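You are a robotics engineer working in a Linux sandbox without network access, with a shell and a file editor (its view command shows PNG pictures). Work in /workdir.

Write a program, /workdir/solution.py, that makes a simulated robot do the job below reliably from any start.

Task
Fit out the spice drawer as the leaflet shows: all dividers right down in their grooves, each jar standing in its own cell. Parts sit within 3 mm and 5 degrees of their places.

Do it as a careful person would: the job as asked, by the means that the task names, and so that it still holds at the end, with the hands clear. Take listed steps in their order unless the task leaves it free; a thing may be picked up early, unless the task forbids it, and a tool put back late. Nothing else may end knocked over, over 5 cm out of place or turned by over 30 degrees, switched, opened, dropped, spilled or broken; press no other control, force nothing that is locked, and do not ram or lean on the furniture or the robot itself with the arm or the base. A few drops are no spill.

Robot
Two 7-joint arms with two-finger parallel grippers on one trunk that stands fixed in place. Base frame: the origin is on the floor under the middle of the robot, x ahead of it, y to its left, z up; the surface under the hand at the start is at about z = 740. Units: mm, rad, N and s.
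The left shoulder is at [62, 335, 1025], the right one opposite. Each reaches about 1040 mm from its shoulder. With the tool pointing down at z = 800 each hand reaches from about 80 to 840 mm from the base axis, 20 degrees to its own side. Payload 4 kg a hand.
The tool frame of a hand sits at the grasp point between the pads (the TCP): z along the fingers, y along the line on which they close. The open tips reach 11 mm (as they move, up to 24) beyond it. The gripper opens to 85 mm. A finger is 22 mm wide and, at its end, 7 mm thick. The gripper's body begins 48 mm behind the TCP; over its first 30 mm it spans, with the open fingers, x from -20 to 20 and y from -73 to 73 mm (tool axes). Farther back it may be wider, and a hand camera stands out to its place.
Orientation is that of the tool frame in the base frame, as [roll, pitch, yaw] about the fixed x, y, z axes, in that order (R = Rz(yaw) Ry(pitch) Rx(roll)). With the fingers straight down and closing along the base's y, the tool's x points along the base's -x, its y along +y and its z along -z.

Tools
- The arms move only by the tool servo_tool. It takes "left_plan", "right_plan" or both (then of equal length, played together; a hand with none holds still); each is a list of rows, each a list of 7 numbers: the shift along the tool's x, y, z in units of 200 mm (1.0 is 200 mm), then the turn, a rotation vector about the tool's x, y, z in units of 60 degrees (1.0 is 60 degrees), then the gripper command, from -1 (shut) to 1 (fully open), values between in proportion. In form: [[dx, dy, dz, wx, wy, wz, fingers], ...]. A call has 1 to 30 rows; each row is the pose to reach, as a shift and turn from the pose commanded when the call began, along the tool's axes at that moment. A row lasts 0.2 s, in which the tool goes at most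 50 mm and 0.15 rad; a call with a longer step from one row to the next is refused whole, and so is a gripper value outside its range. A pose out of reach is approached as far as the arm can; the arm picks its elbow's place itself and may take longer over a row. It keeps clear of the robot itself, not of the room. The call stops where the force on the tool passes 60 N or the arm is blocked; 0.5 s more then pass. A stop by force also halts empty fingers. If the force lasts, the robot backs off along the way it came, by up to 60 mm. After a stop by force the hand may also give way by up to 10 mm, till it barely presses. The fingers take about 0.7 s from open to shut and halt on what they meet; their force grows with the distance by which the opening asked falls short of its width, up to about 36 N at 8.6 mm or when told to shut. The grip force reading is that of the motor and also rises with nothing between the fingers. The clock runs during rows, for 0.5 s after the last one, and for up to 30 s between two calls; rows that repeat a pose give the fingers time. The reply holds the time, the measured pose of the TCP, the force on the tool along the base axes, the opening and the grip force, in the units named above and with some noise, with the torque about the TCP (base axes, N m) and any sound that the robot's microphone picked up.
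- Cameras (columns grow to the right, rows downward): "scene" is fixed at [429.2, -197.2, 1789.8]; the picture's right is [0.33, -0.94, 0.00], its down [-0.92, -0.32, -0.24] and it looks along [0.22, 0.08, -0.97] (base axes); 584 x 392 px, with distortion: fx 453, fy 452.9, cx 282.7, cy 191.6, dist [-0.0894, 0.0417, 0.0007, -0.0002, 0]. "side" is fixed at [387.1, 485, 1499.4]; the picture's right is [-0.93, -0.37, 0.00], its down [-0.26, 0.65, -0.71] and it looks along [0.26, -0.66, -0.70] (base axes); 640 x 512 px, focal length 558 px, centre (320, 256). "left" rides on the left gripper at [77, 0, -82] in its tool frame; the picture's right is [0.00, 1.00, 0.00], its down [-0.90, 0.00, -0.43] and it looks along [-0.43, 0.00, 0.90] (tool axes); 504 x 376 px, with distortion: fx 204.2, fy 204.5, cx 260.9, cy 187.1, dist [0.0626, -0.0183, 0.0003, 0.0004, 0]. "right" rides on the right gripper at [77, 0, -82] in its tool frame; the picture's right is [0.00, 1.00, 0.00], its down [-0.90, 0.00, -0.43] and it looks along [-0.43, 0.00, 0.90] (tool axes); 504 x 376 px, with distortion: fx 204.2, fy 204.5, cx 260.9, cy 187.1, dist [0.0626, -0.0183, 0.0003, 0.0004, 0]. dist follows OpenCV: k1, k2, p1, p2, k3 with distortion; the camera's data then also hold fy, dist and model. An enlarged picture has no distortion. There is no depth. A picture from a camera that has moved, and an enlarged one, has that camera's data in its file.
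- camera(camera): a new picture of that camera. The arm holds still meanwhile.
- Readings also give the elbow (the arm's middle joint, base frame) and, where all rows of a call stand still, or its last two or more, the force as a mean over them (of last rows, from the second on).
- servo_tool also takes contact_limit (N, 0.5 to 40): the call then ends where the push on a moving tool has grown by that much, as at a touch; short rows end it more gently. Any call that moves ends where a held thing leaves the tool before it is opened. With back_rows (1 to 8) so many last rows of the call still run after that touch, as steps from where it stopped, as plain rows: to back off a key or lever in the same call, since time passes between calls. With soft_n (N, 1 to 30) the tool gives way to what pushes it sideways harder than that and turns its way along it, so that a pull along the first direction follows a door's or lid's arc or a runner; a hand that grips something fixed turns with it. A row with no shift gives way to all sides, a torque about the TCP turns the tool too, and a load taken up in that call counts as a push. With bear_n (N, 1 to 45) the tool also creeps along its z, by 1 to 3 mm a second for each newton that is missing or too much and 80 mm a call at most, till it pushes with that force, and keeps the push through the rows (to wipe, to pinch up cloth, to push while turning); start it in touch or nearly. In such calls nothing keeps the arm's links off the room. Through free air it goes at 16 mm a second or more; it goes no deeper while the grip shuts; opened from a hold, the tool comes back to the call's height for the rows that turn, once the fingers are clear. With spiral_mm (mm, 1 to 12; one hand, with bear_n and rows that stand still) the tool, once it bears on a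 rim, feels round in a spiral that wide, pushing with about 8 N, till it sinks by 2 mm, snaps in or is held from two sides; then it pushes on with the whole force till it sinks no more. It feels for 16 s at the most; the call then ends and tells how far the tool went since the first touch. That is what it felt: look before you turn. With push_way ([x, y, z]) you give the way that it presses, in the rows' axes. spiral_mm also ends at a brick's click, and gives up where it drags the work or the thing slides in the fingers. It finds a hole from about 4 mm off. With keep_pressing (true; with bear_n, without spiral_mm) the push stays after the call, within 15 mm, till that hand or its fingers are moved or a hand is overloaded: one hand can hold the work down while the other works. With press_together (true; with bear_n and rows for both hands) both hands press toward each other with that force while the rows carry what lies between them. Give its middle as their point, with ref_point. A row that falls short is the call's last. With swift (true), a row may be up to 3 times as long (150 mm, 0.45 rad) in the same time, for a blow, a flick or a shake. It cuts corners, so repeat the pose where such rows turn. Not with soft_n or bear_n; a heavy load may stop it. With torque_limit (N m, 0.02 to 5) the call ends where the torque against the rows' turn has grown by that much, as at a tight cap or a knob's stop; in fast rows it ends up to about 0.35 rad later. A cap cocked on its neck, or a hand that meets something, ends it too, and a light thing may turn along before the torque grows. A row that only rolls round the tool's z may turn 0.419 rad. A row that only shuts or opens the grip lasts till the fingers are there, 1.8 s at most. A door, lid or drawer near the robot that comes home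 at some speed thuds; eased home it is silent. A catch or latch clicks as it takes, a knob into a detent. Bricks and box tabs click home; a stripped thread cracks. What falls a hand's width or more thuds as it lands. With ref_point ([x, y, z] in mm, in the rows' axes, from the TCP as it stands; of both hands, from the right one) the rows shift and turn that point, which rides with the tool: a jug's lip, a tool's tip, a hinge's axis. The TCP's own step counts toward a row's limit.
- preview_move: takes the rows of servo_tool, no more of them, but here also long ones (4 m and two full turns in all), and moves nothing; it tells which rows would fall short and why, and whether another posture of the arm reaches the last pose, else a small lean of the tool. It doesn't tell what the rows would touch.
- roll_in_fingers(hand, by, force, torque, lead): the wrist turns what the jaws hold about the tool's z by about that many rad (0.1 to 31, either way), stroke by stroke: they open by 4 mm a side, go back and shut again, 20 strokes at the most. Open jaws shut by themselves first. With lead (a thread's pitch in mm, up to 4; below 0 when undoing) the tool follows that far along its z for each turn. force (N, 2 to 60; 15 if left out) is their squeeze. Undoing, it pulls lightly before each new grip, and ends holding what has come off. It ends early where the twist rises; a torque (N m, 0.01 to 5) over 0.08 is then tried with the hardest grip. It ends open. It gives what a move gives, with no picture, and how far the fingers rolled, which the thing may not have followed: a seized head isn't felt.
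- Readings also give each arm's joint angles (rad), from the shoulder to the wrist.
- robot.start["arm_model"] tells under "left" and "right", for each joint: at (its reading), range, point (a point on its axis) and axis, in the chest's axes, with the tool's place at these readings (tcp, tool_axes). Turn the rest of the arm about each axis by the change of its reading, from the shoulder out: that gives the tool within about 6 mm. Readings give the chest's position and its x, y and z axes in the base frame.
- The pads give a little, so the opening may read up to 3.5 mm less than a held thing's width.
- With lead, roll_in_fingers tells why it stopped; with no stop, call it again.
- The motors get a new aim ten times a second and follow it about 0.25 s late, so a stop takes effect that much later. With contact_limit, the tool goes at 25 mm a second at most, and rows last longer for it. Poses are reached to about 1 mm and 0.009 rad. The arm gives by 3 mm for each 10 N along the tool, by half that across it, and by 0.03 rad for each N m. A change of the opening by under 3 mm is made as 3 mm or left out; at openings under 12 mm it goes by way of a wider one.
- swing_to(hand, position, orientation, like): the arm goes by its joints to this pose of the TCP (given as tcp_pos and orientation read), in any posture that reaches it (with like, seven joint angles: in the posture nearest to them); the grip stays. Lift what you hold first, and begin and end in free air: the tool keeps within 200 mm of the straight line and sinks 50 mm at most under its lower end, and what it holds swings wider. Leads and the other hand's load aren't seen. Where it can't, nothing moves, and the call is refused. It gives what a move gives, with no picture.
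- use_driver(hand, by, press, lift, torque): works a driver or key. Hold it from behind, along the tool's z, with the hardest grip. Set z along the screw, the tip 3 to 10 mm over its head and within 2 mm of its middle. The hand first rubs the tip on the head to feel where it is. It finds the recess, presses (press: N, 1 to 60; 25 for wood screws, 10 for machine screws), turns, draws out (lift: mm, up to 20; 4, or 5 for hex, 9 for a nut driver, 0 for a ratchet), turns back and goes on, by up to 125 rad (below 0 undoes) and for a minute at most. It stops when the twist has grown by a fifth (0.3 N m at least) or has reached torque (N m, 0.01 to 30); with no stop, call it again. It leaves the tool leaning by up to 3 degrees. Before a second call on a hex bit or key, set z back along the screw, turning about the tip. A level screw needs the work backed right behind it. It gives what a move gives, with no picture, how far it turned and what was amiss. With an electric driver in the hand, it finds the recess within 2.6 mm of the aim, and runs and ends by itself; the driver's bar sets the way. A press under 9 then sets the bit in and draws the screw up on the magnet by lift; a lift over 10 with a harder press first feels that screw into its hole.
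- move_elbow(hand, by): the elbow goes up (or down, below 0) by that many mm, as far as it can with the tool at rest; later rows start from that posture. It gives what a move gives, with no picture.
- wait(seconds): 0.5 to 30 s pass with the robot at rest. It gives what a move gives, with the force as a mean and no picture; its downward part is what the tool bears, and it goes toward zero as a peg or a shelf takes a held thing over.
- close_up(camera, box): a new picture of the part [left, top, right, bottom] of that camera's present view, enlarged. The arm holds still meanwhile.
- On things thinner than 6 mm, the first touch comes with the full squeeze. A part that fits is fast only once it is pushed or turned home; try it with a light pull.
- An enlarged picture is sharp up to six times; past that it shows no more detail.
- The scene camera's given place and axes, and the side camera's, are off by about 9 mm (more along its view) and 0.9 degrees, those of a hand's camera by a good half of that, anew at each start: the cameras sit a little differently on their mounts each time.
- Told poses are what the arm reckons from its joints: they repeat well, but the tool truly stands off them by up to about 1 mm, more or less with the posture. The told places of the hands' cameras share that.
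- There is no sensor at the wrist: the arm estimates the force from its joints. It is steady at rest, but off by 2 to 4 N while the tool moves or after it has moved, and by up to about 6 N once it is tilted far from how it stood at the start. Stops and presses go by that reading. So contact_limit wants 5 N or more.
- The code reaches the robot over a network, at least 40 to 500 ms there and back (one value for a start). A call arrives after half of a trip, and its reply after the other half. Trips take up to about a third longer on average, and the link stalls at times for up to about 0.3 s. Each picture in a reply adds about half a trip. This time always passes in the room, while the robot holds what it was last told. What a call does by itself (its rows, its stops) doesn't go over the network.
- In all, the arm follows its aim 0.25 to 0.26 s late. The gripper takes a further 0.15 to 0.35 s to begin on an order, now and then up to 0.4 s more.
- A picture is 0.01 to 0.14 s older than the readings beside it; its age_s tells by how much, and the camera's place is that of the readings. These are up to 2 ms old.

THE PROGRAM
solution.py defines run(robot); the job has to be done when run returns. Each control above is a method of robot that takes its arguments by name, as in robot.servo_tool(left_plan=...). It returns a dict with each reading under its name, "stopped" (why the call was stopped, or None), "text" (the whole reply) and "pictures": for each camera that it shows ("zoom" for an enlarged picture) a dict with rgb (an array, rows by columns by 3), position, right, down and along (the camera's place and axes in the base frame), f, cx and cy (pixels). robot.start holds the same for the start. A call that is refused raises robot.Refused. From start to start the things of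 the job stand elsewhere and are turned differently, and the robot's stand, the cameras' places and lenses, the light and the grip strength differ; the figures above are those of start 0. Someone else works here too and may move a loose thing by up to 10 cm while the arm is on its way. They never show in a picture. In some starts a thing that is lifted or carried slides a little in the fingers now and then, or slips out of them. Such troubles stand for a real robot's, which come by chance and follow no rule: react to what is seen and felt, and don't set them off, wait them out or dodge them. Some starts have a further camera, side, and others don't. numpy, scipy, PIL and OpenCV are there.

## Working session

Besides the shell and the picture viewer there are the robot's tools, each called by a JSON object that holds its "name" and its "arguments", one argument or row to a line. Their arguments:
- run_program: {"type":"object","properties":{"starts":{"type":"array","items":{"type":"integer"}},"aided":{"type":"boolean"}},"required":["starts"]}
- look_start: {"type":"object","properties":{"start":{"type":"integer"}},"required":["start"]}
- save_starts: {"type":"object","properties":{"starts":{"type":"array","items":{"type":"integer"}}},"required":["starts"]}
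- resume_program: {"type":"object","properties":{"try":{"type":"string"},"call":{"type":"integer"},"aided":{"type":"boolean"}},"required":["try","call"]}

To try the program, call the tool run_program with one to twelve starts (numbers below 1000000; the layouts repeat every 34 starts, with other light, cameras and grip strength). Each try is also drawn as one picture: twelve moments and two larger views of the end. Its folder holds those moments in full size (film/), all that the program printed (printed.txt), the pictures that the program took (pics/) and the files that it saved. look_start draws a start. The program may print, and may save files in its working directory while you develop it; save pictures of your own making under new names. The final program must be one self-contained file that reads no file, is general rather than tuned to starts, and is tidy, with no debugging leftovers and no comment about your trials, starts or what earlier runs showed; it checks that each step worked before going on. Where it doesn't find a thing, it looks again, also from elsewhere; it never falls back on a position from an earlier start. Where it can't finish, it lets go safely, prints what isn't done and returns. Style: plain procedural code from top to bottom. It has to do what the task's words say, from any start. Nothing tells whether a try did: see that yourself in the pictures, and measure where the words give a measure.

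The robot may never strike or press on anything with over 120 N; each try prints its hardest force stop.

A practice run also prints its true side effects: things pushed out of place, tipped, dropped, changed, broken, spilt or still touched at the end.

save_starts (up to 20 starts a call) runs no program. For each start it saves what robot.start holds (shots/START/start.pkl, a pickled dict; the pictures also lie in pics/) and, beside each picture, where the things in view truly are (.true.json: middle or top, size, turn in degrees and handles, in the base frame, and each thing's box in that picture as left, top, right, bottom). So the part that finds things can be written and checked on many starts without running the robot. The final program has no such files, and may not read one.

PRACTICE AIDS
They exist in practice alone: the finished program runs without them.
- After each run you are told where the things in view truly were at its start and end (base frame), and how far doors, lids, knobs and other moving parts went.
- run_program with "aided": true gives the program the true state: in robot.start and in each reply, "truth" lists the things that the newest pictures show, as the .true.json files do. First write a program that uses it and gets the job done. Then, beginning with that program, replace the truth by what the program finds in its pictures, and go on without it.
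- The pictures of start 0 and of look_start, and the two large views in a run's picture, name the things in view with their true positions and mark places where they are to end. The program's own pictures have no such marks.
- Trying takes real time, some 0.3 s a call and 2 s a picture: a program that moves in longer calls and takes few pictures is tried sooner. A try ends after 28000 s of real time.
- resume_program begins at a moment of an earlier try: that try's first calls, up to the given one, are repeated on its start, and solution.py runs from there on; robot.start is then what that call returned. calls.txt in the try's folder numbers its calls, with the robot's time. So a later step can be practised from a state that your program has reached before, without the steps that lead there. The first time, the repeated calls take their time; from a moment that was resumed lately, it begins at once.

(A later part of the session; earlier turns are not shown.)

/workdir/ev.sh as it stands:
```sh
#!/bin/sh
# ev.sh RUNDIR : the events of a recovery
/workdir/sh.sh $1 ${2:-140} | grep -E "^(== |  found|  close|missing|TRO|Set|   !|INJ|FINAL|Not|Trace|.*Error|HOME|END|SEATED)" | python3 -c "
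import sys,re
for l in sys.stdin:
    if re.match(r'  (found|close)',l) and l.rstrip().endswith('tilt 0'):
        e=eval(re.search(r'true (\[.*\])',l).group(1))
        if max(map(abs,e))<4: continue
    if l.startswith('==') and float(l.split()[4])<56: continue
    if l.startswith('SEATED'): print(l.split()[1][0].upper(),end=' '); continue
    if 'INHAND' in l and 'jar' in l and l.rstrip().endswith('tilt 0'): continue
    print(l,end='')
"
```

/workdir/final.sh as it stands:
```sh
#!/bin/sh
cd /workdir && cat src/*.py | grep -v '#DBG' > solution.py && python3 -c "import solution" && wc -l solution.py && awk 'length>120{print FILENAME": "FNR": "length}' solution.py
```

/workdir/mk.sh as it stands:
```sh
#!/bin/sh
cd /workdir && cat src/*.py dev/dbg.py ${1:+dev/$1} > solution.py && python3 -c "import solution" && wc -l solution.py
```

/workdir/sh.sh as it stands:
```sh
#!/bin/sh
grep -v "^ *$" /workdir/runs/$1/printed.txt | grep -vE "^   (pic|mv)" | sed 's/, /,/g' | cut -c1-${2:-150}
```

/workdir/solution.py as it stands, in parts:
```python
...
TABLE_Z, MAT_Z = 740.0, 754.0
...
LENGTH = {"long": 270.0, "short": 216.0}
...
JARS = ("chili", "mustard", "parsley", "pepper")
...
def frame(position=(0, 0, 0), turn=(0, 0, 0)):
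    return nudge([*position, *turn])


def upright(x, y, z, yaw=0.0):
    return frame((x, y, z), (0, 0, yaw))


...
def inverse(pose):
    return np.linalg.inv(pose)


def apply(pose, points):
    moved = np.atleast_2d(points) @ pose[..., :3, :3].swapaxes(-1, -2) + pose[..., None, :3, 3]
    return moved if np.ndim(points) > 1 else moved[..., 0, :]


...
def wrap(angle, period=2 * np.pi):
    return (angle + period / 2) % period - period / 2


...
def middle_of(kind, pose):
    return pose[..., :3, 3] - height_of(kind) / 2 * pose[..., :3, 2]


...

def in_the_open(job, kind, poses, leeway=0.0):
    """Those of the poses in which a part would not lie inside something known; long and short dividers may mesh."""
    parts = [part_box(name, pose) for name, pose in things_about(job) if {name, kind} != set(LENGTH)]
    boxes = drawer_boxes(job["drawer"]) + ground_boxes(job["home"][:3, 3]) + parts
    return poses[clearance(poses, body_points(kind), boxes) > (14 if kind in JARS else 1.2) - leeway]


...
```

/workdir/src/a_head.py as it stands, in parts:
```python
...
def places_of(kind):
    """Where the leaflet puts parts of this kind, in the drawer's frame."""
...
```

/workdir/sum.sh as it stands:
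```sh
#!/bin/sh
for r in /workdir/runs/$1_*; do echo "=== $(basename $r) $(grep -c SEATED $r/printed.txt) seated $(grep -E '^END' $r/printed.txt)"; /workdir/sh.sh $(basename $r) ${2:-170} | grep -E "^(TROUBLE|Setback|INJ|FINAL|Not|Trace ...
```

```bash
cd /workdir && ./mk.sh plain.py && cat dev/plain.py; grep -nE " (59[0-9]|60[0-9])\.[0-9]" runs/038_start95/calls.txt | cut -c1-120 | head; head -3 runs/038_start95/calls.txt | cut -c1-150;  grep -E " (16[5-9]|17[0-9])\.[0-9]" runs/038_start92/calls.txt | cut -c1-120 | head
```

```text
1934 solution.py

214:214 591.6 s servo_tool
215:215 594.1 s servo_tool
216:216 595.3 s servo_tool
217:217 597.1 s servo_tool
218:218 598.6 s servo_tool
219:219 605.0 s servo_tool
220:220 609.8 s servo_tool
1 8.2 s swing_to
2 9.6 s servo_tool
3 11.1 s servo_tool
55 165.0 s servo_tool
56 167.4 s servo_tool
57 168.2 s servo_tool
58 169.8 s servo_tool
59 171.2 s servo_tool
60 177.8 s servo_tool
61 177.8 s camera
```

{"name": "resume_program", "arguments": {
  "try": "038_start95",
  "call": 219,
  "aided": true
}}

```text
start 95: the program ran to its end; ended at 4868 s after 707 calls; force stops 0; side effects: none; picture: runs/039_start95/film.png
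truly, at the start (base frame, mm): spice drawer middle [664.0, 41.0, 800.0], turned -91.0 degrees; long divider middle [664.0, 241.0, 782.0], turned -1.0 degrees; long divider middle [665.0, 284.0, 782.0], turned -1.0 degrees; long divider middle [666.0, 327.0, 782.0], turned -1.0 degrees; short divider middle [654.0, -159.0, 782.0], turned -1.0 degrees; short divider middle [653.0, -202.0, 782.0], turned -1.0 degrees; short divider middle [652.0, -245.0, 782.0], turned -1.0 degrees; short divider middle [651.0, -288.0, 782.0], turned -1.0 degrees; chili jar middle [768.0, 381.0, 799.0], turned -171.0 degrees; mustard jar middle [706.0, 392.0, 799.0], turned -99.0 degrees; parsley jar middle [630.0, 394.0, 799.0], turned -87.0 degrees; pepper jar middle [554.0, 396.0, 799.0], turned -75.0 degrees; spice drawer kit board middle [659.0, 41.0, 754.0], turned -91.0 degrees
truly, at the end (base frame, mm): spice drawer middle [664.0, 41.0, 800.0], turned -91.0 degrees; long divider middle [684.0, 40.0, 794.0], turned -91.0 degrees; long divider middle [738.0, 39.0, 794.0], turned -91.0 degrees; long divider middle [630.0, 41.0, 794.0], turned -91.0 degrees; short divider middle [654.0, -159.0, 782.0], turned -1.0 degrees; short divider middle [653.0, -202.0, 782.0], turned -1.0 degrees; short divider middle [652.0, -245.0, 782.0], turned -1.0 degrees; short divider middle [680.0, 20.0, 853.0], turned 0.0 degrees; chili jar middle [768.0, 381.0, 799.0], turned -171.0 degrees; mustard jar middle [706.0, 392.0, 799.0], turned -99.0 degrees; parsley jar middle [630.0, 394.0, 799.0], turned -87.0 degrees; pepper jar middle [554.0, 396.0, 799.0], turned -75.0 degrees
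```

{"name": "resume_program", "arguments": {
  "try": "038_start92",
  "call": 60,
  "aided": true
}}

```text
start 92: the program ran to its end; ended at 889 s after 388 calls; force stops 0; side effects: none; picture: runs/040_start92/film.png
truly, at the start (base frame, mm): spice drawer middle [648.0, -88.0, 800.0], turned -89.0 degrees; long divider middle [639.0, 112.0, 782.0], turned 1.0 degrees; long divider middle [638.0, 155.0, 782.0], turned 1.0 degrees; long divider middle [638.0, 198.0, 782.0], turned 1.0 degrees; short divider middle [646.0, -288.0, 782.0], turned 1.0 degrees; short divider middle [647.0, -331.0, 782.0], turned 1.0 degrees; short divider middle [647.0, -374.0, 782.0], turned 1.0 degrees; short divider middle [648.0, -417.0, 782.0], turned 1.0 degrees; chili jar middle [751.0, 266.0, 799.0], turned -109.0 degrees; mustard jar middle [675.0, 264.0, 799.0], turned -97.0 degrees; parsley jar middle [585.0, 257.0, 799.0], turned -152.0 degrees; pepper jar middle [505.0, 264.0, 799.0], turned -54.0 degrees; spice drawer kit board middle [643.0, -88.0, 754.0], turned -89.0 degrees
truly, at the end (base frame, mm): spice drawer middle [648.0, -88.0, 800.0], turned -89.0 degrees; long divider middle [722.0, -86.0, 794.0], turned 91.0 degrees; long divider middle [668.0, -87.0, 794.0], turned -89.0 degrees; long divider middle [614.0, -88.0, 794.0], turned -89.0 degrees; short divider middle [668.0, -114.0, 794.0], turned 1.0 degrees; short divider middle [666.0, -6.0, 794.0], turned 1.0 degrees; short divider middle [667.0, -60.0, 794.0], turned 1.0 degrees; short divider middle [669.0, -168.0, 794.0], turned 1.0 degrees; chili jar middle [747.0, 22.0, 811.0], turned -166.0 degrees; mustard jar middle [748.0, -31.0, 811.0], turned -119.0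 degrees; parsley jar middle [748.0, -87.0, 811.0], turned 165.0 degrees; pepper jar middle [750.0, -140.0, 811.0], turned -101.0 degrees
```

```bash
cd /workdir; ./sum.sh 040;  grep -v "^   mv" runs/039_start95/printed.txt | sed 's/, /,/g' | cut -c1-150 | grep -v "^   pic" | head -70
```

```text
=== 040_start92 11 seated END 889.1
FINAL OK 11 l0.2 l0.1 l0.1 s0.5 s0.6 s0.5 s0.4 c0.3(0.3,-0.1) m0.7(-0.7,-0.0) p1.6(1.3,-1.0) p0.3(0.3,0.1)
  drawer 0.75 vs last  vs true [-2.9,8.3,-3.5,-0.2,0.2,0.1]
  drawer 0.71 vs last [-1.6,-8.2,-6.5,-0.3,0.4,-0.4] vs true [-4.2,0.4,-9.0,-0.3,0.4,-0.3]
  drawer 0.75 vs last [4.6,-5.3,-6.8,-0.7,-0.1,-0.1] vs true [1.0,-4.5,-9.3,-0.7,-0.1,-0.4]
  drawer 0.7 vs last [-4.4,1.9,-6.2,-0.1,0.7,-0.0] vs true [-3.6,-1.6,-8.7,-0.1,0.7,-0.5]
  drawer 0.72 vs last [3.0,5.5,-6.6,1.0,0.2,0.2] vs true [0.3,4.1,-9.1,1.0,0.1,-0.3]
  drawer 0.76 vs last [0.1,2.1,-6.2,0.3,0.4,0.2] vs true [0.6,4.9,-8.7,0.3,0.4,-0.1]
mount left [0.75,2.54,-8.51,0.25,0.55,0.42] [683.89,40.68,753.69,-0.0,-0.02,-91.66] 0.72
gains [0.88,1.0,1.17]
  drawer 0.72 vs last [-2.6,1.6,-4.0,0.1,0.3,-0.7] vs true [-2.6,1.5,-4.4,0.1,0.3,-1.3]
  drawer 0.85 vs last [2.0,2.4,-1.7,0.0,-0.1,0.0] vs true [-0.1,3.7,-4.2,0.0,-0.1,-1.3]
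  drawer 0.7 vs last [-0.8,-4.2,-1.2,0.2,0.1,-0.0] vs true [-1.2,-0.5,-3.7,0.2,0.1,-1.4]
  drawer 0.71 vs last [2.4,-1.0,-2.2,0.0,0.2,0.1] vs true [1.3,-1.9,-4.7,0.0,0.2,-1.3]
  drawer 0.82 vs last [-4.0,0.6,-2.2,-0.5,0.5,0.1] vs true [-2.4,-1.2,-4.7,-0.5,0.5,-1.2]
mount right [1.71,-0.38,-4.5,-0.19,0.34,-0.86] [684.78,40.12,753.94,0.02,0.01,-91.43] 0.67
gains [0.89,1.0,1.16]
  found parsley [629.9,394.7,842.5,-0.2,0.8,-0.1] 1.02 true [0.7,-0.5,1.5] tilt 0
  found mustard [706.2,392.2,842.6,0.0,0.8,1.1] 1.02 true [0.4,-0.2,1.4] tilt 0
  found chili [769.4,381.6,842.5,0.0,0.9,0.2] 0.95 true [-0.8,-0.6,1.5] tilt 0
  found pepper [553.5,396.8,842.9,-0.5,0.3,1.4] 0.94 true [0.7,-0.5,1.1] tilt 0
     not long [501.1,260.0,812.8,1.2,2.3,88.6] 0.49 true [-215.7,-134.7,11.6] tilt 0
  found short [652.7,-245.0,809.5,-0.5,0.2,-1.4] 0.95 true [-0.6,0.2,0.5] tilt 0
  found short [654.9,-158.5,809.4,0.5,0.1,-1.4] 0.94 true [-0.8,-0.8,0.6] tilt 0
  found short [653.8,-201.7,809.5,0.1,0.2,-1.4] 0.91 true [-0.7,-0.4,0.5] tilt 0
     not long [622.5,-356.6,805.6,-1.3,0.8,-1.7] 0.48 true [-4.1,397.8,25.5] tilt 0
  drawer 0.7 vs last [-0.3,-1.1,-0.0,-0.0,-0.1,-0.3] vs true [0.2,-0.3,-0.1,-0.0,-0.1,-0.7]
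  drawer 0.8 vs last [0.3,1.0,1.1,-0.0,-0.0,0.3] vs true [0.4,0.6,1.0,-0.0,-0.0,-0.4]
  misfit long [0.65,0.27,1.35,0.01,0.07,0.01] 0.53 true [-0.6,0.1,-1.3] tilt 0
  misfit long [-0.44,0.47,0.96,0.01,0.02,0.01] 0.51 true [1.0,-0.1,-0.9] tilt 0
  misfit long [0.17,0.33,0.82,0.01,0.09,0.04] 0.38 true [1.0,-0.0,-0.7] tilt 0
  misfit short [-0.0,-1.05,-0.02,0.01,0.47,-0.04] 0.21 true [-3.2,-100.6,59.1] tilt 2
  misfit short [0.38,-1.23,5.88,-0.0,1.4,0.02] 0.32 true [-4.1,-46.4,53.1] tilt 2
  misfit short [0.0,0.15,3.79,-0.0,1.81,0.53] 0.44 true [-3.9,6.2,55.2] tilt 2
  misfit short [-0.0,0.29,-1.24,0.01,1.01,-0.19] 0.15 true [-3.8,60.0,60.3] tilt 2
  found short [681.3,19.2,880.2,4.0,-0.3,179.4] 0.91 true [0.1,-0.7,0.7] tilt 2
     not long [624.3,39.0,838.2,69.2,-70.6,-70.5] 0.74 true [-1.8,-44.3,22.7] tilt 0
     not long [706.0,167.8,883.7,0.0,-0.5,-1.3] 0.49 true [-19.8,-128.3,-61.4] tilt 0
     not long [794.3,-265.7,811.1,-19.3,-14.6,86.8] 0.62 true [302.3,66.2,50.7] tilt 0
     not long [680.2,43.0,839.4,70.6,68.0,68.6] 0.72 true [-3.8,-45.5,-22.1] tilt 0
  found long [623.3,39.2,835.5,70.4,-70.6,-70.6] 0.8 true [-1.0,-41.7,22.2] tilt 0
     not long [566.3,40.9,839.4,67.7,-69.4,-71.3] 0.66 true [-1.7,-43.9,-36.7] tilt 0
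     not long [814.8,-219.5,822.8,0.1,0.3,88.8] 0.62 true [256.9,82.3,-0.6] tilt 0
     not long [673.5,-381.6,813.6,18.4,0.1,-1.4] 0.53 true [0.5,393.9,-123.8] tilt 0
missing ['long','long']
Setback: a long part is not to be seen.
TROUBLE 946.6 survey
  drawer 0.76 vs last [-3.1,8.6,-3.4,-0.2,0.2,0.8] vs true [-2.9,8.3,-3.5,-0.2,0.2,0.1]
  drawer 0.69 vs last [2.8,-7.6,2.7,-0.0,0.0,-0.5] vs true [0.2,1.0,0.2,-0.0,0.0,-0.4]
  found mustard [706.1,392.2,842.8,-0.1,0.8,0.0] 1.03 true [0.5,-0.2,1.2] tilt 0
  found parsley [629.8,394.5,842.7,-0.1,0.8,2.1] 1.0 true [0.8,-0.4,1.3] tilt 0
  found chili [769.1,381.4,842.8,-0.2,0.5,0.6] 0.9 true [-0.7,-0.2,1.2] tilt 0
  found pepper [552.9,396.4,843.3,-0.2,-0.2,0.7] 0.89 true [0.9,-0.3,0.7] tilt 0
     not long [499.6,314.6,809.5,-0.4,1.7,89.3] 0.51 true [-271.6,-133.9,8.1] tilt 0
  found short [652.7,-244.8,809.7,-0.2,0.2,-1.5] 0.96 true [-0.6,-0.1,0.3] tilt 0
  found short [653.8,-201.6,809.7,0.1,0.2,-1.4] 0.91 true [-0.7,-0.4,0.3] tilt 0
  found short [654.9,-158.5,809.8,0.1,0.1,-1.3] 0.91 true [-0.8,-0.6,0.2] tilt 0
     not long [559.3,-351.1,807.9,-4.3,0.2,-1.4] 0.53 true [61.1,393.7,44.1] tilt 0
  drawer 0.7 vs last [-0.8,-0.4,0.2,-0.1,-0.1,0.1] vs true [-0.5,0.7,0.4,-0.1,-0.1,-0.4]
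  drawer 0.84 vs last [-0.0,-1.7,-0.7,0.0,0.1,-0.2] vs true [-0.6,-0.9,-0.3,0.0,0.1,-0.6]
  misfit long [0.45,0.1,1.52,0.01,-0.07,-0.03] 0.45 true [0.5,-0.8,-1.9] tilt 0
  misfit long [-0.12,0.37,1.04,0.0,0.27,0.09] 0.58 true [1.5,-1.1,-1.4] tilt 0
  misfit long [0.67,0.16,1.42,-0.0,-0.08,0.0] 0.49 true [0.8,-0.9,-1.8] tilt 0
  misfit short [0.0,-0.51,-0.92,-0.0,-0.16,0.16] 0.2 true [-4.4,-101.8,59.5] tilt 2
  misfit short [-0.0,-0.18,-1.11,-0.01,0.17,-0.15] 0.13 true [-4.2,-48.2,59.7] tilt 2
  misfit short [0.0,-0.27,-2.82,0.02,3.02,0.47] 0.52 true [-5.9,6.0,61.2] tilt 2
  misfit short [-0.0,1.14,4.94,-0.0,0.71,0.18] 0.31 true [-4.4,58.5,53.6] tilt 2
  found short [682.5,19.6,881.4,2.6,-0.4,179.6] 0.89 true [1.7,-0.2,-0.4] tilt 2
     not long [743.5,39.0,819.3,-59.2,60.7,-75.9] 0.69 true [0.1,23.5,17.0] tilt 0
     not long [815.5,262.6,805.4,13.3,-12.8,-90.7] 0.55 true [225.4,-72.1,39.8] tilt 0
     not long [638.4,-351.9,823.6,-9.7,-0.0,-1.4] 0.56 true [-17.7,392.0,64.8] tilt 0
     not long [742.8,38.7,818.4,76.8,74.9,63.7] 0.74 true [0.2,-24.9,27.2] tilt 0
```

```bash
cd /workdir && grep -E "^(gains|mount)" runs/038_start95/printed.txt; grep -n "dbg_start" src/*.py; cat > dev/seed.py <<'E'

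MAX_SETBACKS = 2
old_start = dbg_start
def dbg_start(job):
    old_start(job)
    job["fitted"] = [("long", p) for p in places_of("long")]
def colour_gains(views, poses):
    return np.array(GAINS.pop(0))
E
python3 - <<'E'
import re
g=[eval(l[6:]) for l in open('/workdir/runs/038_start95/printed.txt') if l.startswith('gains')]
open('/workdir/dev/seed.py','a').write(f"GAINS = {g}\n")
E
./mk.sh seed.py
```

```text
mount left [0.62, 2.5, -8.57, 0.24, 0.59, 0.35] [683.8, 40.61, 753.69, -0.01, -0.01, -91.56] 0.7
gains [0.95, 1.0, 1.04]
mount right [1.72, -0.4, -4.42, -0.17, 0.32, -0.91] [684.73, 40.18, 753.96, 0.02, 0.02, -91.35] 0.73
gains [0.97, 1.0, 1.03]
src/g_job.py:305:    dbg_start(job)  #DBG
1942 solution.py
```

{"name": "resume_program", "arguments": {
  "try": "038_start95",
  "call": 219,
  "aided": true
}}

```text
start 95: the program ran to its end; ended at 1226 s after 314 calls; force stops 0; side effects: none; picture: runs/041_start95/film.png
truly, at the start (base frame, mm): spice drawer middle [664.0, 41.0, 800.0], turned -91.0 degrees; long divider middle [664.0, 241.0, 782.0], turned -1.0 degrees; long divider middle [665.0, 284.0, 782.0], turned -1.0 degrees; long divider middle [666.0, 327.0, 782.0], turned -1.0 degrees; short divider middle [654.0, -159.0, 782.0], turned -1.0 degrees; short divider middle [653.0, -202.0, 782.0], turned -1.0 degrees; short divider middle [652.0, -245.0, 782.0], turned -1.0 degrees; short divider middle [651.0, -288.0, 782.0], turned -1.0 degrees; chili jar middle [768.0, 381.0, 799.0], turned -171.0 degrees; mustard jar middle [706.0, 392.0, 799.0], turned -99.0 degrees; parsley jar middle [630.0, 394.0, 799.0], turned -87.0 degrees; pepper jar middle [554.0, 396.0, 799.0], turned -75.0 degrees; spice drawer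 kit board middle [659.0, 41.0, 754.0], turned -91.0 degrees
truly, at the end (base frame, mm): spice drawer middle [664.0, 41.0, 800.0], turned -91.0 degrees; long divider middle [684.0, 41.0, 794.0], turned -91.0 degrees; long divider middle [738.0, 39.0, 794.0], turned -91.0 degrees; long divider middle [630.0, 42.0, 794.0], turned -91.0 degrees; short divider middle [681.0, -40.0, 794.0], turned -1.0 degrees; short divider middle [683.0, 14.0, 794.0], turned -1.0 degrees; short divider middle [684.0, 68.0, 794.0], turned -1.0 degrees; short divider middle [686.0, 122.0, 794.0], turned -1.0 degrees; chili jar middle [768.0, 148.0, 811.0], turned 130.0 degrees; mustard jar middle [765.0, 93.0, 811.0], turned -103.0 degrees; parsley jar middle [764.0, 41.0, 811.0], turned -147.0 degrees; pepper jar middle [763.0, -14.0, 811.0], turned -136.0 degrees
```

```bash
cd /workdir; ./sum.sh 041; ./ev.sh 041_start95 | head -20; ./final.sh; grep -n "dbg\|\"tag\"\|truth" solution.py; python3 -m pyflakes solution.py 2>&1 | head
```

```text
=== 041_start95 8 seated END 1225.0
FINAL OK 11 l0.1 l1.0 l0.1 s1.6 s0.5 s0.5 s0.6 c1.2(-0.5,1.1) m1.1(0.5,-0.9) p1.8(-1.5,-1.0) p1.2(-0.5,-1.1)
  found short [681.2,19.0,879.9,4.0,-0.3,179.2] 0.9 true [0.0,-0.9,1.1] tilt 2
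missing []
  close short [681.2,19.8,879.9,4.0,-0.3,179.2] 0.97 true [-0.0,-0.1,1.1] tilt 2
  close short [681.0,19.6,880.3,4.0,-0.3,179.2] 0.98 true [-0.3,-0.3,0.7] tilt 2
S S S S M P C P FINAL OK 11 l0.1 l1.0 l0.1 s1.6 s0.5 s0.5 s0.6 c1.2(-0.5,1.1) m1.1(0.5,-0.9) p1.8(-1.5,-1.0) p1.2(-0.5,-1.1)
END 1225.0
1796 solution.py
python3.13: No module named pyflakes
```

```bash
cd /workdir && python3 - <<'E'
import ast,re,builtins
s=open('solution.py').read(); t=ast.parse(s)
defs=[n.name for n in t.body if isinstance(n,(ast.FunctionDef,ast.ClassDef))]
for n in t.body:
    if isinstance(n,ast.Assign):
        defs+=[x.id for tt in n.targets for x in ast.walk(tt) if isinstance(x,ast.Name)]
    if isinstance(n,(ast.Import,ast.ImportFrom)): defs+=[(a.asname or a.name) for a in n.names]
loads=[x.id for x in ast.walk(t) if isinstance(x,ast.Name) and isinstance(x.ctx,ast.Load)]
print('unused',[d for d in defs if d not in loads])
for f in [n for n in t.body if isinstance(n,ast.FunctionDef)]:
    st={x.id for x in ast.walk(f) if isinstance(x,ast.Name) and isinstance(x.ctx,ast.Store)}|{a.arg for x in ast.walk(f) if isinstance(x,ast.arguments) for a in x.args+([x.vararg] if x.vararg else [])+([x.kwarg] if x.kwarg else [])}|{x.name for x in ast.walk(f) if isinstance(x,(ast.FunctionDef,ast.ExceptHandler)) and x is not f and x.name}
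    ld={x.id for x in ast.walk(f) if isinstance(x,ast.Name) and isinstance(x.ctx,ast.Load)}
    if st-ld-{'_'}: print(f.name,'unused locals',st-ld-{'_'})
    und=ld-st-set(defs)-set(dir(builtins))
    if und: print(f.name,'UNDEFINED',und)
print([l for l in s.splitlines() if 'print(' in l or 'open(' in l.replace('in_the_open(','')])
E
cp solution.py old/final_042.py
```

```text
unused ['run']
try_move UNDEFINED {'step'}
['        print(f"Setback: {trouble}.")', '            print("The drawer is fitted out.")', '    print("Not done:", ", ".join(left) or "sliding the drawer back and checking it")']
```

{"name": "run_program", "arguments": {
  "starts": [110,111,112,113,114,115,116,117,118,119]
}}

```text
start 110: the program ran to its end; ended at 752 s after 420 calls; force stops 0; side effects: none; picture: runs/042_start110/film.png
truly, at the start (base frame, mm): spice drawer middle [693.0, -50.0, 800.0], turned -89.0 degrees; long divider middle [685.0, 150.0, 782.0], turned 1.0 degrees; long divider middle [685.0, 193.0, 782.0], turned 1.0 degrees; long divider middle [684.0, 236.0, 782.0], turned 1.0 degrees; short divider middle [691.0, -250.0, 782.0], turned 1.0 degrees; short divider middle [692.0, -293.0, 782.0], turned 1.0 degrees; short divider middle [692.0, -336.0, 782.0], turned 1.0 degrees; short divider middle [693.0, -379.0, 782.0], turned 1.0 degrees; chili jar middle [797.0, 304.0, 799.0], turned -109.0 degrees; mustard jar middle [721.0, 303.0, 799.0], turned -97.0 degrees; parsley jar middle [650.0, 290.0, 799.0], turned -95.0 degrees; pepper jar middle [569.0, 300.0, 799.0], turned -73.0 degrees
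truly, at the end (base frame, mm): spice drawer middle [686.0, -50.0, 800.0], turned -90.0 degrees; long divider middle [760.0, -50.0, 794.0], turned -90.0 degrees; long divider middle [706.0, -50.0, 794.0], turned -90.0 degrees; long divider middle [652.0, -50.0, 794.0], turned -90.0 degrees; short divider middle [706.0, -131.0, 794.0], turned 0.0 degrees; short divider middle [706.0, -23.0, 794.0], turned 0.0 degrees; short divider middle [705.0, 32.0, 794.0], turned 0.0 degrees; short divider middle [705.0, -77.0, 794.0], turned 0.0 degrees; chili jar middle [786.0, 58.0, 811.0], turned -166.0 degrees; mustard jar middle [785.0, 6.0, 811.0], turned -100.0 degrees; parsley jar middle [786.0, -48.0, 811.0], turned -162.0 degrees; pepper jar middle [787.0, -103.0, 811.0], turned -139.0 degrees
The drawer is fitted out.

start 111: the program ran to its end; ended at 663 s after 388 calls; force stops 0; side effects: none; picture: runs/042_start111/film.png
truly, at the start (base frame, mm): spice drawer middle [655.0, -112.0, 800.0], turned -90.0 degrees; long divider middle [650.0, 88.0, 782.0], turned 0.0 degrees; long divider middle [650.0, 131.0, 782.0], turned 0.0 degrees; long divider middle [650.0, 174.0, 782.0], turned 0.0 degrees; short divider middle [649.0, -312.0, 782.0], turned 0.0 degrees; short divider middle [649.0, -355.0, 782.0], turned 0.0 degrees; short divider middle [649.0, -398.0, 782.0], turned 0.0 degrees; short divider middle [649.0, -441.0, 782.0], turned 0.0 degrees; chili jar middle [764.0, 240.0, 799.0], turned -110.0 degrees; mustard jar middle [688.0, 240.0, 799.0], turned -98.0 degrees; parsley jar middle [612.0, 240.0, 799.0], turned -86.0 degrees; pepper jar middle [536.0, 240.0, 799.0], turned -74.0 degrees; spice drawer kit board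 middle [650.0, -112.0, 754.0], turned -90.0 degrees
truly, at the end (base frame, mm): spice drawer middle [655.0, -112.0, 800.0], turned -90.0 degrees; long divider middle [729.0, -112.0, 794.0], turned 90.0 degrees; long divider middle [675.0, -112.0, 794.0], turned -90.0 degrees; long divider middle [621.0, -112.0, 794.0], turned -90.0 degrees; short divider middle [674.0, -193.0, 794.0], turned 0.0 degrees; short divider middle [675.0, -31.0, 794.0], turned 0.0 degrees; short divider middle [675.0, -85.0, 794.0], turned 0.0 degrees; short divider middle [675.0, -139.0, 794.0], turned 0.0 degrees; chili jar middle [756.0, -4.0, 811.0], turned -171.0 degrees; mustard jar middle [756.0, -56.0, 811.0], turned -113.0 degrees; parsley jar middle [755.0, -111.0, 811.0], turned -130.0 degrees; pepper jar middle [757.0, -166.0, 811.0], turned -125.0 degrees
The drawer is fitted out.

start 112: the program ran to its end; ended at 889 s after 471 calls; force stops 0; side effects: none; picture: runs/042_start112/film.png
truly, at the start (base frame, mm): spice drawer middle [629.0, -61.0, 800.0], turned 175.0 degrees; long divider middle [637.0, 162.0, 782.0], turned 3.0 degrees; long divider middle [635.0, 205.0, 782.0], turned 3.0 degrees; long divider middle [632.0, 248.0, 782.0], turned 3.0 degrees; short divider middle [661.0, -237.0, 782.0], turned 3.0 degrees; short divider middle [663.0, -280.0, 782.0], turned 3.0 degrees; short divider middle [666.0, -323.0, 782.0], turned 3.0 degrees; short divider middle [668.0, -366.0, 782.0], turned 3.0 degrees; chili jar middle [731.0, 322.0, 799.0], turned -80.0 degrees; mustard jar middle [667.0, 316.0, 799.0], turned -95.0 degrees; parsley jar middle [591.0, 312.0, 799.0], turned -83.0 degrees; pepper jar middle [507.0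, 288.0, 799.0], turned -4.0 degrees; spice drawer kit board middle [649.0, -38.0, 754.0], turned -87.0 degrees
truly, at the end (base frame, mm): spice drawer middle [630.0, -61.0, 800.0], turned 175.0 degrees; long divider middle [628.0, -81.0, 794.0], turned -5.0 degrees; long divider middle [623.0, -134.0, 794.0], turned -5.0 degrees; long divider middle [633.0, -27.0, 794.0], turned -5.0 degrees; short divider middle [547.0, -73.0, 794.0], turned 85.0 degrees; short divider middle [601.0, -78.0, 794.0], turned 85.0 degrees; short divider middle [709.0, -88.0, 794.0], turned 85.0 degrees; short divider middle [654.0, -83.0, 794.0], turned 85.0 degrees; chili jar middle [727.0, -169.0, 811.0], turned -112.0 degrees; mustard jar middle [676.0, -167.0, 811.0], turned -117.0 degrees; parsley jar middle [620.0, -162.0, 811.0], turned -91.0 degrees; pepper jar middle [565.0, -157.0, 811.0], turned -32.0 degrees
Setback: the left hand did not get through its move (stopped in row 9 (left hand): the held thing left the tool; the commanded pose is now the measured one).
Setback: the other hand does not see the drawer where it should be.
The drawer is fitted out.

start 113: the program ran to its end; ended at 718 s after 409 calls; force stops 0; side effects: none; picture: runs/042_start113/film.png
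truly, at the start (base frame, mm): spice drawer middle [609.0, -3.0, 800.0], turned 2.0 degrees; long divider middle [585.0, 155.0, 782.0], turned 2.0 degrees; long divider middle [583.0, 198.0, 782.0], turned 2.0 degrees; long divider middle [582.0, 241.0, 782.0], turned 2.0 degrees; short divider middle [597.0, -245.0, 782.0], turned 2.0 degrees; short divider middle [598.0, -288.0, 782.0], turned 2.0 degrees; short divider middle [599.0, -331.0, 782.0], turned 2.0 degrees; short divider middle [601.0, -374.0, 782.0], turned 2.0 degrees; chili jar middle [694.0, 310.0, 799.0], turned -108.0 degrees; mustard jar middle [618.0, 308.0, 799.0], turned -96.0 degrees; parsley jar middle [549.0, 315.0, 799.0], turned 155.0 degrees; pepper jar middle [466.0, 303.0, 799.0], turned -72.0 degrees; spice drawer kit board middle [591.0, -45.0, 754.0], turned -88.0 degrees
truly, at the end (base frame, mm): spice drawer middle [608.0, -5.0, 800.0], turned 2.0 degrees; long divider middle [609.0, -38.0, 794.0], turned 2.0 degrees; long divider middle [605.0, 69.0, 794.0], turned 2.0 degrees; long divider middle [607.0, 15.0, 794.0], turned 2.0 degrees; short divider middle [688.0, 18.0, 794.0], turned 92.0 degrees; short divider middle [580.0, 14.0, 794.0], turned 92.0 degrees; short divider middle [527.0, 12.0, 794.0], turned 92.0 degrees; short divider middle [634.0, 16.0, 794.0], turned 92.0 degrees; chili jar middle [496.0, 92.0, 811.0], turned -114.0 degrees; mustard jar middle [550.0, 93.0, 811.0], turned -113.0 degrees; parsley jar middle [604.0, 96.0, 811.0], turned 131.0 degrees; pepper jar middle [658.0, 98.0, 811.0], turned -80.0 degrees
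The drawer is fitted out.

start 114: the program ran to its end; ended at 942 s after 412 calls; force stops 0; side effects: none; picture: runs/042_start114/film.png
truly, at the start (base frame, mm): spice drawer middle [752.0, -77.0, 800.0], turned -86.0 degrees; long divider middle [732.0, 122.0, 782.0], turned 4.0 degrees; long divider middle [729.0, 165.0, 782.0], turned 4.0 degrees; long divider middle [726.0, 208.0, 782.0], turned 4.0 degrees; short divider middle [762.0, -276.0, 782.0], turned 4.0 degrees; short divider middle [765.0, -319.0, 782.0], turned 4.0 degrees; short divider middle [768.0, -362.0, 782.0], turned 4.0 degrees; short divider middle [771.0, -405.0, 782.0], turned 4.0 degrees; chili jar middle [835.0, 282.0, 799.0], turned -106.0 degrees; mustard jar middle [761.0, 262.0, 799.0], turned 166.0 degrees; parsley jar middle [671.0, 283.0, 799.0], turned 97.0 degrees; pepper jar middle [608.0, 266.0, 799.0], turned -70.0 degrees; spice drawer kit board middle [747.0, -77.0, 754.0], turned -86.0 degrees
truly, at the end (base frame, mm): spice drawer middle [753.0, -76.0, 800.0], turned -86.0 degrees; long divider middle [773.0, -75.0, 794.0], turned -86.0 degrees; long divider middle [827.0, -71.0, 794.0], turned -86.0 degrees; long divider middle [719.0, -78.0, 794.0], turned -86.0 degrees; short divider middle [767.0, 6.0, 794.0], turned 4.0 degrees; short divider middle [771.0, -47.0, 794.0], turned 4.0 degrees; short divider middle [775.0, -102.0, 794.0], turned 4.0 degrees; short divider middle [778.0, -155.0, 794.0], turned 4.0 degrees; chili jar middle [846.0, 39.0, 811.0], turned -165.0 degrees; mustard jar middle [849.0, -15.0, 811.0], turned 157.0 degrees; parsley jar middle [853.0, -69.0, 811.0], turned 54.0 degrees; pepper jar middle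 [858.0, -123.0, 811.0], turned -106.0 degrees
The drawer is fitted out.

start 115: the program ran to its end; ended at 939 s after 453 calls; force stops 0; side effects: none; picture: runs/042_start115/film.png
truly, at the start (base frame, mm): spice drawer middle [703.0, -123.0, 800.0], turned -9.0 degrees; long divider middle [708.0, 78.0, 782.0], turned 1.0 degrees; long divider middle [707.0, 121.0, 782.0], turned 1.0 degrees; long divider middle [706.0, 164.0, 782.0], turned 1.0 degrees; short divider middle [715.0, -322.0, 782.0], turned 1.0 degrees; short divider middle [716.0, -365.0, 782.0], turned 1.0 degrees; short divider middle [717.0, -408.0, 782.0], turned 1.0 degrees; short divider middle [717.0, -451.0, 782.0], turned 1.0 degrees; chili jar middle [812.0, 212.0, 799.0], turned -1.0 degrees; mustard jar middle [743.0, 231.0, 799.0], turned -97.0 degrees; parsley jar middle [660.0, 223.0, 799.0], turned -68.0 degrees; pepper jar middle [591.0, 228.0, 799.0], turned -73.0 degrees
truly, at the end (base frame, mm): spice drawer middle [701.0, -123.0, 800.0], turned -8.0 degrees; long divider middle [704.0, -103.0, 794.0], turned -8.0 degrees; long divider middle [711.0, -49.0, 794.0], turned -8.0 degrees; long divider middle [696.0, -156.0, 794.0], turned -8.0 degrees; short divider middle [623.0, -92.0, 794.0], turned 82.0 degrees; short divider middle [677.0, -99.0, 794.0], turned 82.0 degrees; short divider middle [731.0, -107.0, 794.0], turned 82.0 degrees; short divider middle [784.0, -114.0, 794.0], turned 82.0 degrees; chili jar middle [607.0, -9.0, 811.0], turned -11.0 degrees; mustard jar middle [659.0, -17.0, 811.0], turned -98.0 degrees; parsley jar middle [715.0, -22.0, 811.0], turned -32.0 degrees; pepper jar middle [767.0, -31.0, 811.0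], turned -87.0 degrees
Setback: the left hand did not get through its move (stopped in row 6 (left hand): the held thing left the tool; the commanded pose is now the measured one).
The drawer is fitted out.

start 116: the program ran to its end; ended at 704 s after 402 calls; force stops 0; side effects: none; picture: runs/042_start116/film.png
truly, at the start (base frame, mm): spice drawer middle [736.0, -85.0, 800.0], turned -4.0 degrees; long divider middle [726.0, 79.0, 782.0], turned 0.0 degrees; long divider middle [727.0, 122.0, 782.0], turned 0.0 degrees; long divider middle [727.0, 165.0, 782.0], turned 0.0 degrees; short divider middle [723.0, -321.0, 782.0], turned 0.0 degrees; short divider middle [722.0, -364.0, 782.0], turned 0.0 degrees; short divider middle [722.0, -407.0, 782.0], turned 0.0 degrees; short divider middle [722.0, -450.0, 782.0], turned 0.0 degrees; chili jar middle [841.0, 230.0, 799.0], turned -110.0 degrees; mustard jar middle [765.0, 231.0, 799.0], turned -98.0 degrees; parsley jar middle [689.0, 231.0, 799.0], turned -86.0 degrees; pepper jar middle [613.0, 232.0, 799.0], turned -74.0 degrees
truly, at the end (base frame, mm): spice drawer middle [737.0, -102.0, 800.0], turned -5.0 degrees; long divider middle [738.0, -81.0, 794.0], turned -5.0 degrees; long divider middle [743.0, -28.0, 794.0], turned -5.0 degrees; long divider middle [734.0, -135.0, 794.0], turned -5.0 degrees; short divider middle [765.0, -84.0, 794.0], turned 85.0 degrees; short divider middle [658.0, -75.0, 794.0], turned 85.0 degrees; short divider middle [711.0, -80.0, 794.0], turned 85.0 degrees; short divider middle [819.0, -88.0, 794.0], turned 85.0 degrees; chili jar middle [636.0, 8.0, 811.0], turned -119.0 degrees; mustard jar middle [690.0, 3.0,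 811.0], turned -106.0 degrees; parsley jar middle [745.0, 0.0, 811.0], turned -81.0 degrees; pepper jar middle [799.0, -5.0, 811.0], turned -84.0 degrees
The drawer is fitted out.

start 117: the program ran to its end; ended at 1123 s after 530 calls; force stops 0; side effects: none; picture: runs/042_start117/film.png
truly, at the start (base frame, mm): spice drawer middle [700.0, -106.0, 800.0], turned -89.0 degrees; long divider middle [692.0, 93.0, 782.0], turned 1.0 degrees; long divider middle [692.0, 136.0, 782.0], turned 1.0 degrees; long divider middle [691.0, 179.0, 782.0], turned 1.0 degrees; short divider middle [697.0, -307.0, 782.0], turned 1.0 degrees; short divider middle [698.0, -350.0, 782.0], turned 1.0 degrees; short divider middle [698.0, -393.0, 782.0], turned 1.0 degrees; short divider middle [699.0, -436.0, 782.0], turned 1.0 degrees; chili jar middle [800.0, 233.0, 799.0], turned 3.0 degrees; mustard jar middle [728.0, 246.0, 799.0], turned -97.0 degrees; parsley jar middle [652.0, 245.0, 799.0], turned -85.0 degrees; pepper jar middle [559.0, 252.0, 799.0], turned -140.0 degrees; spice drawer kit board middle [695.0, -107.0, 754.0], turned -89.0 degrees
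truly, at the end (base frame, mm): spice drawer middle [698.0, -106.0, 800.0], turned -89.0 degrees; long divider middle [772.0, -104.0, 794.0], turned 91.0 degrees; long divider middle [664.0, -106.0, 794.0], turned -89.0 degrees; long divider middle [718.0, -105.0, 794.0], turned -89.0 degrees; short divider middle [718.0, -132.0, 794.0], turned 1.0 degrees; short divider middle [716.0, -24.0, 794.0], turned 1.0 degrees; short divider middle [717.0, -79.0, 794.0], turned 1.0 degrees; short divider middle [719.0, -186.0, 794.0], turned 1.0 degrees; chili jar middle [797.0, 4.0, 811.0], turned -53.0 degrees; mustard jar middle [796.0, -49.0, 811.0], turned -116.0 degrees; parsley jar middle [800.0, -103.0, 811.0], turned -126.0 degrees; pepper jar middle [800.0, -157.0, 811.0], turned 170.0 degrees
Setback: a mustard part is not to be seen.
Setback: a mustard part is not to be seen.
Setback: the pepper part does not sit in its place.
The drawer is fitted out.

start 118: the program ran to its end; ended at 764 s after 407 calls; force stops 0; side effects: none; picture: runs/042_start118/film.png
truly, at the start (base frame, mm): spice drawer middle [715.0, -160.0, 800.0], turned -89.0 degrees; long divider middle [705.0, 40.0, 782.0], turned 1.0 degrees; long divider middle [704.0, 83.0, 782.0], turned 1.0 degrees; long divider middle [703.0, 126.0, 782.0], turned 1.0 degrees; short divider middle [715.0, -360.0, 782.0], turned 1.0 degrees; short divider middle [716.0, -403.0, 782.0], turned 1.0 degrees; short divider middle [717.0, -446.0, 782.0], turned 1.0 degrees; short divider middle [718.0, -489.0, 782.0], turned 1.0 degrees; chili jar middle [816.0, 195.0, 799.0], turned -109.0 degrees; mustard jar middle [740.0, 193.0, 799.0], turned -97.0 degrees; parsley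 jar middle [664.0, 191.0, 799.0], turned -85.0 degrees; pepper jar middle [588.0, 189.0, 799.0], turned -73.0 degrees; spice drawer kit board middle [710.0, -160.0, 754.0], turned -89.0 degrees
truly, at the end (base frame, mm): spice drawer middle [709.0, -159.0, 800.0], turned -89.0 degrees; long divider middle [783.0, -158.0, 794.0], turned 91.0 degrees; long divider middle [729.0, -159.0, 794.0], turned -89.0 degrees; long divider middle [675.0, -159.0, 794.0], turned -89.0 degrees; short divider middle [728.0, -78.0, 794.0], turned 1.0 degrees; short divider middle [729.0, -132.0, 794.0], turned 1.0 degrees; short divider middle [729.0, -185.0, 794.0], turned 1.0 degrees; short divider middle [730.0, -239.0, 794.0], turned 1.0 degrees; chili jar middle [808.0, -49.0, 811.0], turned -164.0 degrees; mustard jar middle [808.0, -104.0, 811.0], turned -114.0 degrees; parsley jar middle [809.0, -157.0, 811.0], turned -120.0 degrees; pepper jar middle [811.0, -211.0, 811.0], turned -115.0 degrees
The drawer is fitted out.

start 119: the program ran to its end; ended at 695 s after 406 calls; force stops 0; side effects: none; picture: runs/042_start119/film.png
truly, at the start (base frame, mm): spice drawer middle [691.0, -78.0, 800.0], turned -87.0 degrees; long divider middle [676.0, 122.0, 782.0], turned 3.0 degrees; long divider middle [674.0, 165.0, 782.0], turned 3.0 degrees; long divider middle [672.0, 208.0, 782.0], turned 3.0 degrees; short divider middle [696.0, -278.0, 782.0], turned 3.0 degrees; short divider middle [698.0, -320.0, 782.0], turned 3.0 degrees; short divider middle [700.0, -363.0, 782.0], turned 3.0 degrees; short divider middle [702.0, -406.0, 782.0], turned 3.0 degrees; chili jar middle [782.0, 279.0, 799.0], turned -107.0 degrees; mustard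 jar middle [694.0, 289.0, 799.0], turned 31.0 degrees; parsley jar middle [627.0, 250.0, 799.0], turned -169.0 degrees; pepper jar middle [554.0, 268.0, 799.0], turned -71.0 degrees; spice drawer kit board middle [686.0, -78.0, 754.0], turned -87.0 degrees
truly, at the end (base frame, mm): spice drawer middle [688.0, -78.0, 800.0], turned -87.0 degrees; long divider middle [761.0, -75.0, 794.0], turned -87.0 degrees; long divider middle [708.0, -77.0, 794.0], turned -87.0 degrees; long divider middle [654.0, -80.0, 794.0], turned -87.0 degrees; short divider middle [711.0, -158.0, 794.0], turned 3.0 degrees; short divider middle [704.0, 4.0, 794.0], turned 3.0 degrees; short divider middle [706.0, -50.0, 794.0], turned 3.0 degrees; short divider middle [709.0, -104.0, 794.0], turned 3.0 degrees; chili jar middle [782.0, 34.0, 811.0], turned -167.0 degrees; mustard jar middle [786.0, -19.0, 811.0], turned 24.0 degrees; parsley jar middle [790.0, -73.0, 811.0], turned 150.0 degrees; pepper jar middle [791.0, -127.0, 811.0], turned -121.0 degrees
The drawer is fitted out.
```

```bash
cd /workdir && cmp solution.py old/final_042.py && cat > dev/check042.py <<'E'
import sys; sys.path.insert(0,'/workdir')
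from solution import *
# start drawer (x,y,yaw), end drawer, longs, shorts (x,y,yaw), jars chili..pepper (x,y); all z were 794 / 811
R={
110:((693,-50,-89),(686,-50,-90),[(760,-50,-90),(706,-50,-90),(652,-50,-90)],[(706,-131,0),(706,-23,0),(705,32,0),(705,-77,0)],[(786,58),(785,6),(786,-48),(787,-103)]),
111:((655,-112,-90),(655,-112,-90),[(729,-112,90),(675,-112,-90),(621,-112,-90)],[(674,-193,0),(675,-31,0),(675,-85,0),(675,-139,0)],[(756,-4),(756,-56),(755,-111),(757,-166)]),
112:((629,-61,175),(630,-61,175),[(628,-81,-5),(623,-134,-5),(633,-27,-5)],[(547,-73,85),(601,-78,85),(709,-88,85),(654,-83,85)],[(727,-169),(676,-167),(620,-162),(565,-157)]),
113:((609,-3,2),(608,-5,2),[(609,-38,2),(605,69,2),(607,15,2)],[(688,18,92),(580,14,92),(527,12,92),(634,16,92)],[(496,92),(550,93),(604,96),(658,98)]),
114:((752,-77,-86),(753,-76,-86),[(773,-75,-86),(827,-71,-86),(719,-78,-86)],[(767,6,4),(771,-47,4),(775,-102,4),(778,-155,4)],[(846,39),(849,-15),(853,-69),(858,-123)]),
115:((703,-123,-9),(701,-123,-8),[(704,-103,-8),(711,-49,-8),(696,-156,-8)],[(623,-92,82),(677,-99,82),(731,-107,82),(784,-114,82)],[(607,-9),(659,-17),(715,-22),(767,-31)]),
116:((736,-85,-4),(737,-102,-5),[(738,-81,-5),(743,-28,-5),(734,-135,-5)],[(765,-84,85),(658,-75,85),(711,-80,85),(819,-88,85)],[(636,8),(690,3),(745,0),(799,-5)]),
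117:((700,-106,-89),(698,-106,-89),[(772,-104,91),(664,-106,-89),(718,-105,-89)],[(718,-132,1),(716,-24,1),(717,-79,1),(719,-186,1)],[(797,4),(796,-49),(800,-103),(800,-157)]),
118:((715,-160,-89),(709,-159,-89),[(783,-158,91),(729,-159,-89),(675,-159,-89)],[(728,-78,1),(729,-132,1),(729,-185,1),(730,-239,1)],[(808,-49),(808,-104),(809,-157),(811,-211)]),
119:((691,-78,-87),(688,-78,-87),[(761,-75,-87),(708,-77,-87),(654,-80,-87)],[(711,-158,3),(704,4,3),(706,-50,3),(709,-104,3)],[(782,34),(786,-19),(790,-73),(791,-127)]),
}
for s,(d0,d,L,S,J) in R.items():
    D=upright(d[0],d[1],MAT_Z,np.radians(d[2]))@frame((0,20,0))
    parts=[('long',np.array([*p[:2],794.])) for p in L]+[('short',np.array([*p[:2],794.])) for p in S]+[(k,np.array([*p,811.])) for k,p in zip(JARS,J)]
    offs=lambda D:[min((apply(inverse(D),c)-middle_of(k,p) for p in places_of(k)),key=np.linalg.norm) for k,c in parts]
    f=lambda x:[v[1] if k=='long' else v[0] for v,(k,c) in zip(offs(D@upright(x[0],x[1],0,x[2]/100)),parts) if k in LENGTH]+list(x*(1,1,0.7))
    x=least_squares(f,np.zeros(3)).x
    n=np.linalg.norm(offs(D@upright(x[0],x[1],0,x[2]/100)),axis=1); raw=np.linalg.norm(offs(D),axis=1)
    ang=max([abs(wrap(p[2]-d[2],180)) for p in L]+[abs(wrap(p[2]-d[2]-90,180)) for p in S])
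    print(s,f'dividers {n[:7].max():.1f} jars',np.round(n[7:],1),f'| unrefined max {raw.max():.1f} | turn {ang} | drawer moved {np.hypot(d[0]-d0[0],d[1]-d0[1]):.0f} mm')
E
python3 dev/check042.py; ls runs/042_start117 runs/042_start117/film | head -40; ls runs/042_start117/pics | wc -l
```

```text
110 dividers 1.3 jars [1.  2.7 2.1 0.8] | unrefined max 2.8 | turn 0.0 | drawer moved 7 mm
111 dividers 1.0 jars [0.  2.  1.4 1. ] | unrefined max 2.0 | turn 0.0 | drawer moved 0 mm
112 dividers 0.7 jars [2.3 1.7 1.  2. ] | unrefined max 2.7 | turn 0.0 | drawer moved 1 mm
113 dividers 0.8 jars [0.6 1.4 0.5 0.4] | unrefined max 1.2 | turn 0.0 | drawer moved 2 mm
114 dividers 0.7 jars [0.3 1.  0.8 0.5] | unrefined max 1.0 | turn 0.0 | drawer moved 1 mm
115 dividers 0.7 jars [1.8 3.2 0.6 1.8] | unrefined max 3.0 | turn 0.0 | drawer moved 2 mm
116 dividers 1.0 jars [1.9 1.9 0.9 0.6] | unrefined max 2.2 | turn 0.0 | drawer moved 17 mm
117 dividers 0.9 jars [0.1 2.2 1.4 0.9] | unrefined max 2.4 | turn 0.0 | drawer moved 2 mm
118 dividers 0.7 jars [0.2 1.4 1.  0.1] | unrefined max 1.3 | turn 0.0 | drawer moved 6 mm
119 dividers 1.1 jars [1.5 0.3 1.4 0.5] | unrefined max 1.7 | turn 0.0 | drawer moved 3 mm
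runs/042_start117:
calls.txt
film
film.png
pics
printed.txt
solution.py

runs/042_start117/film:
00_0s.png
01_24s.png
02_71s.png
03_119s.png
04_179s.png
05_278s.png
06_342s.png
07_488s.png
08_606s.png
09_749s.png
10_1031s.png
11_1123s.png
412
```

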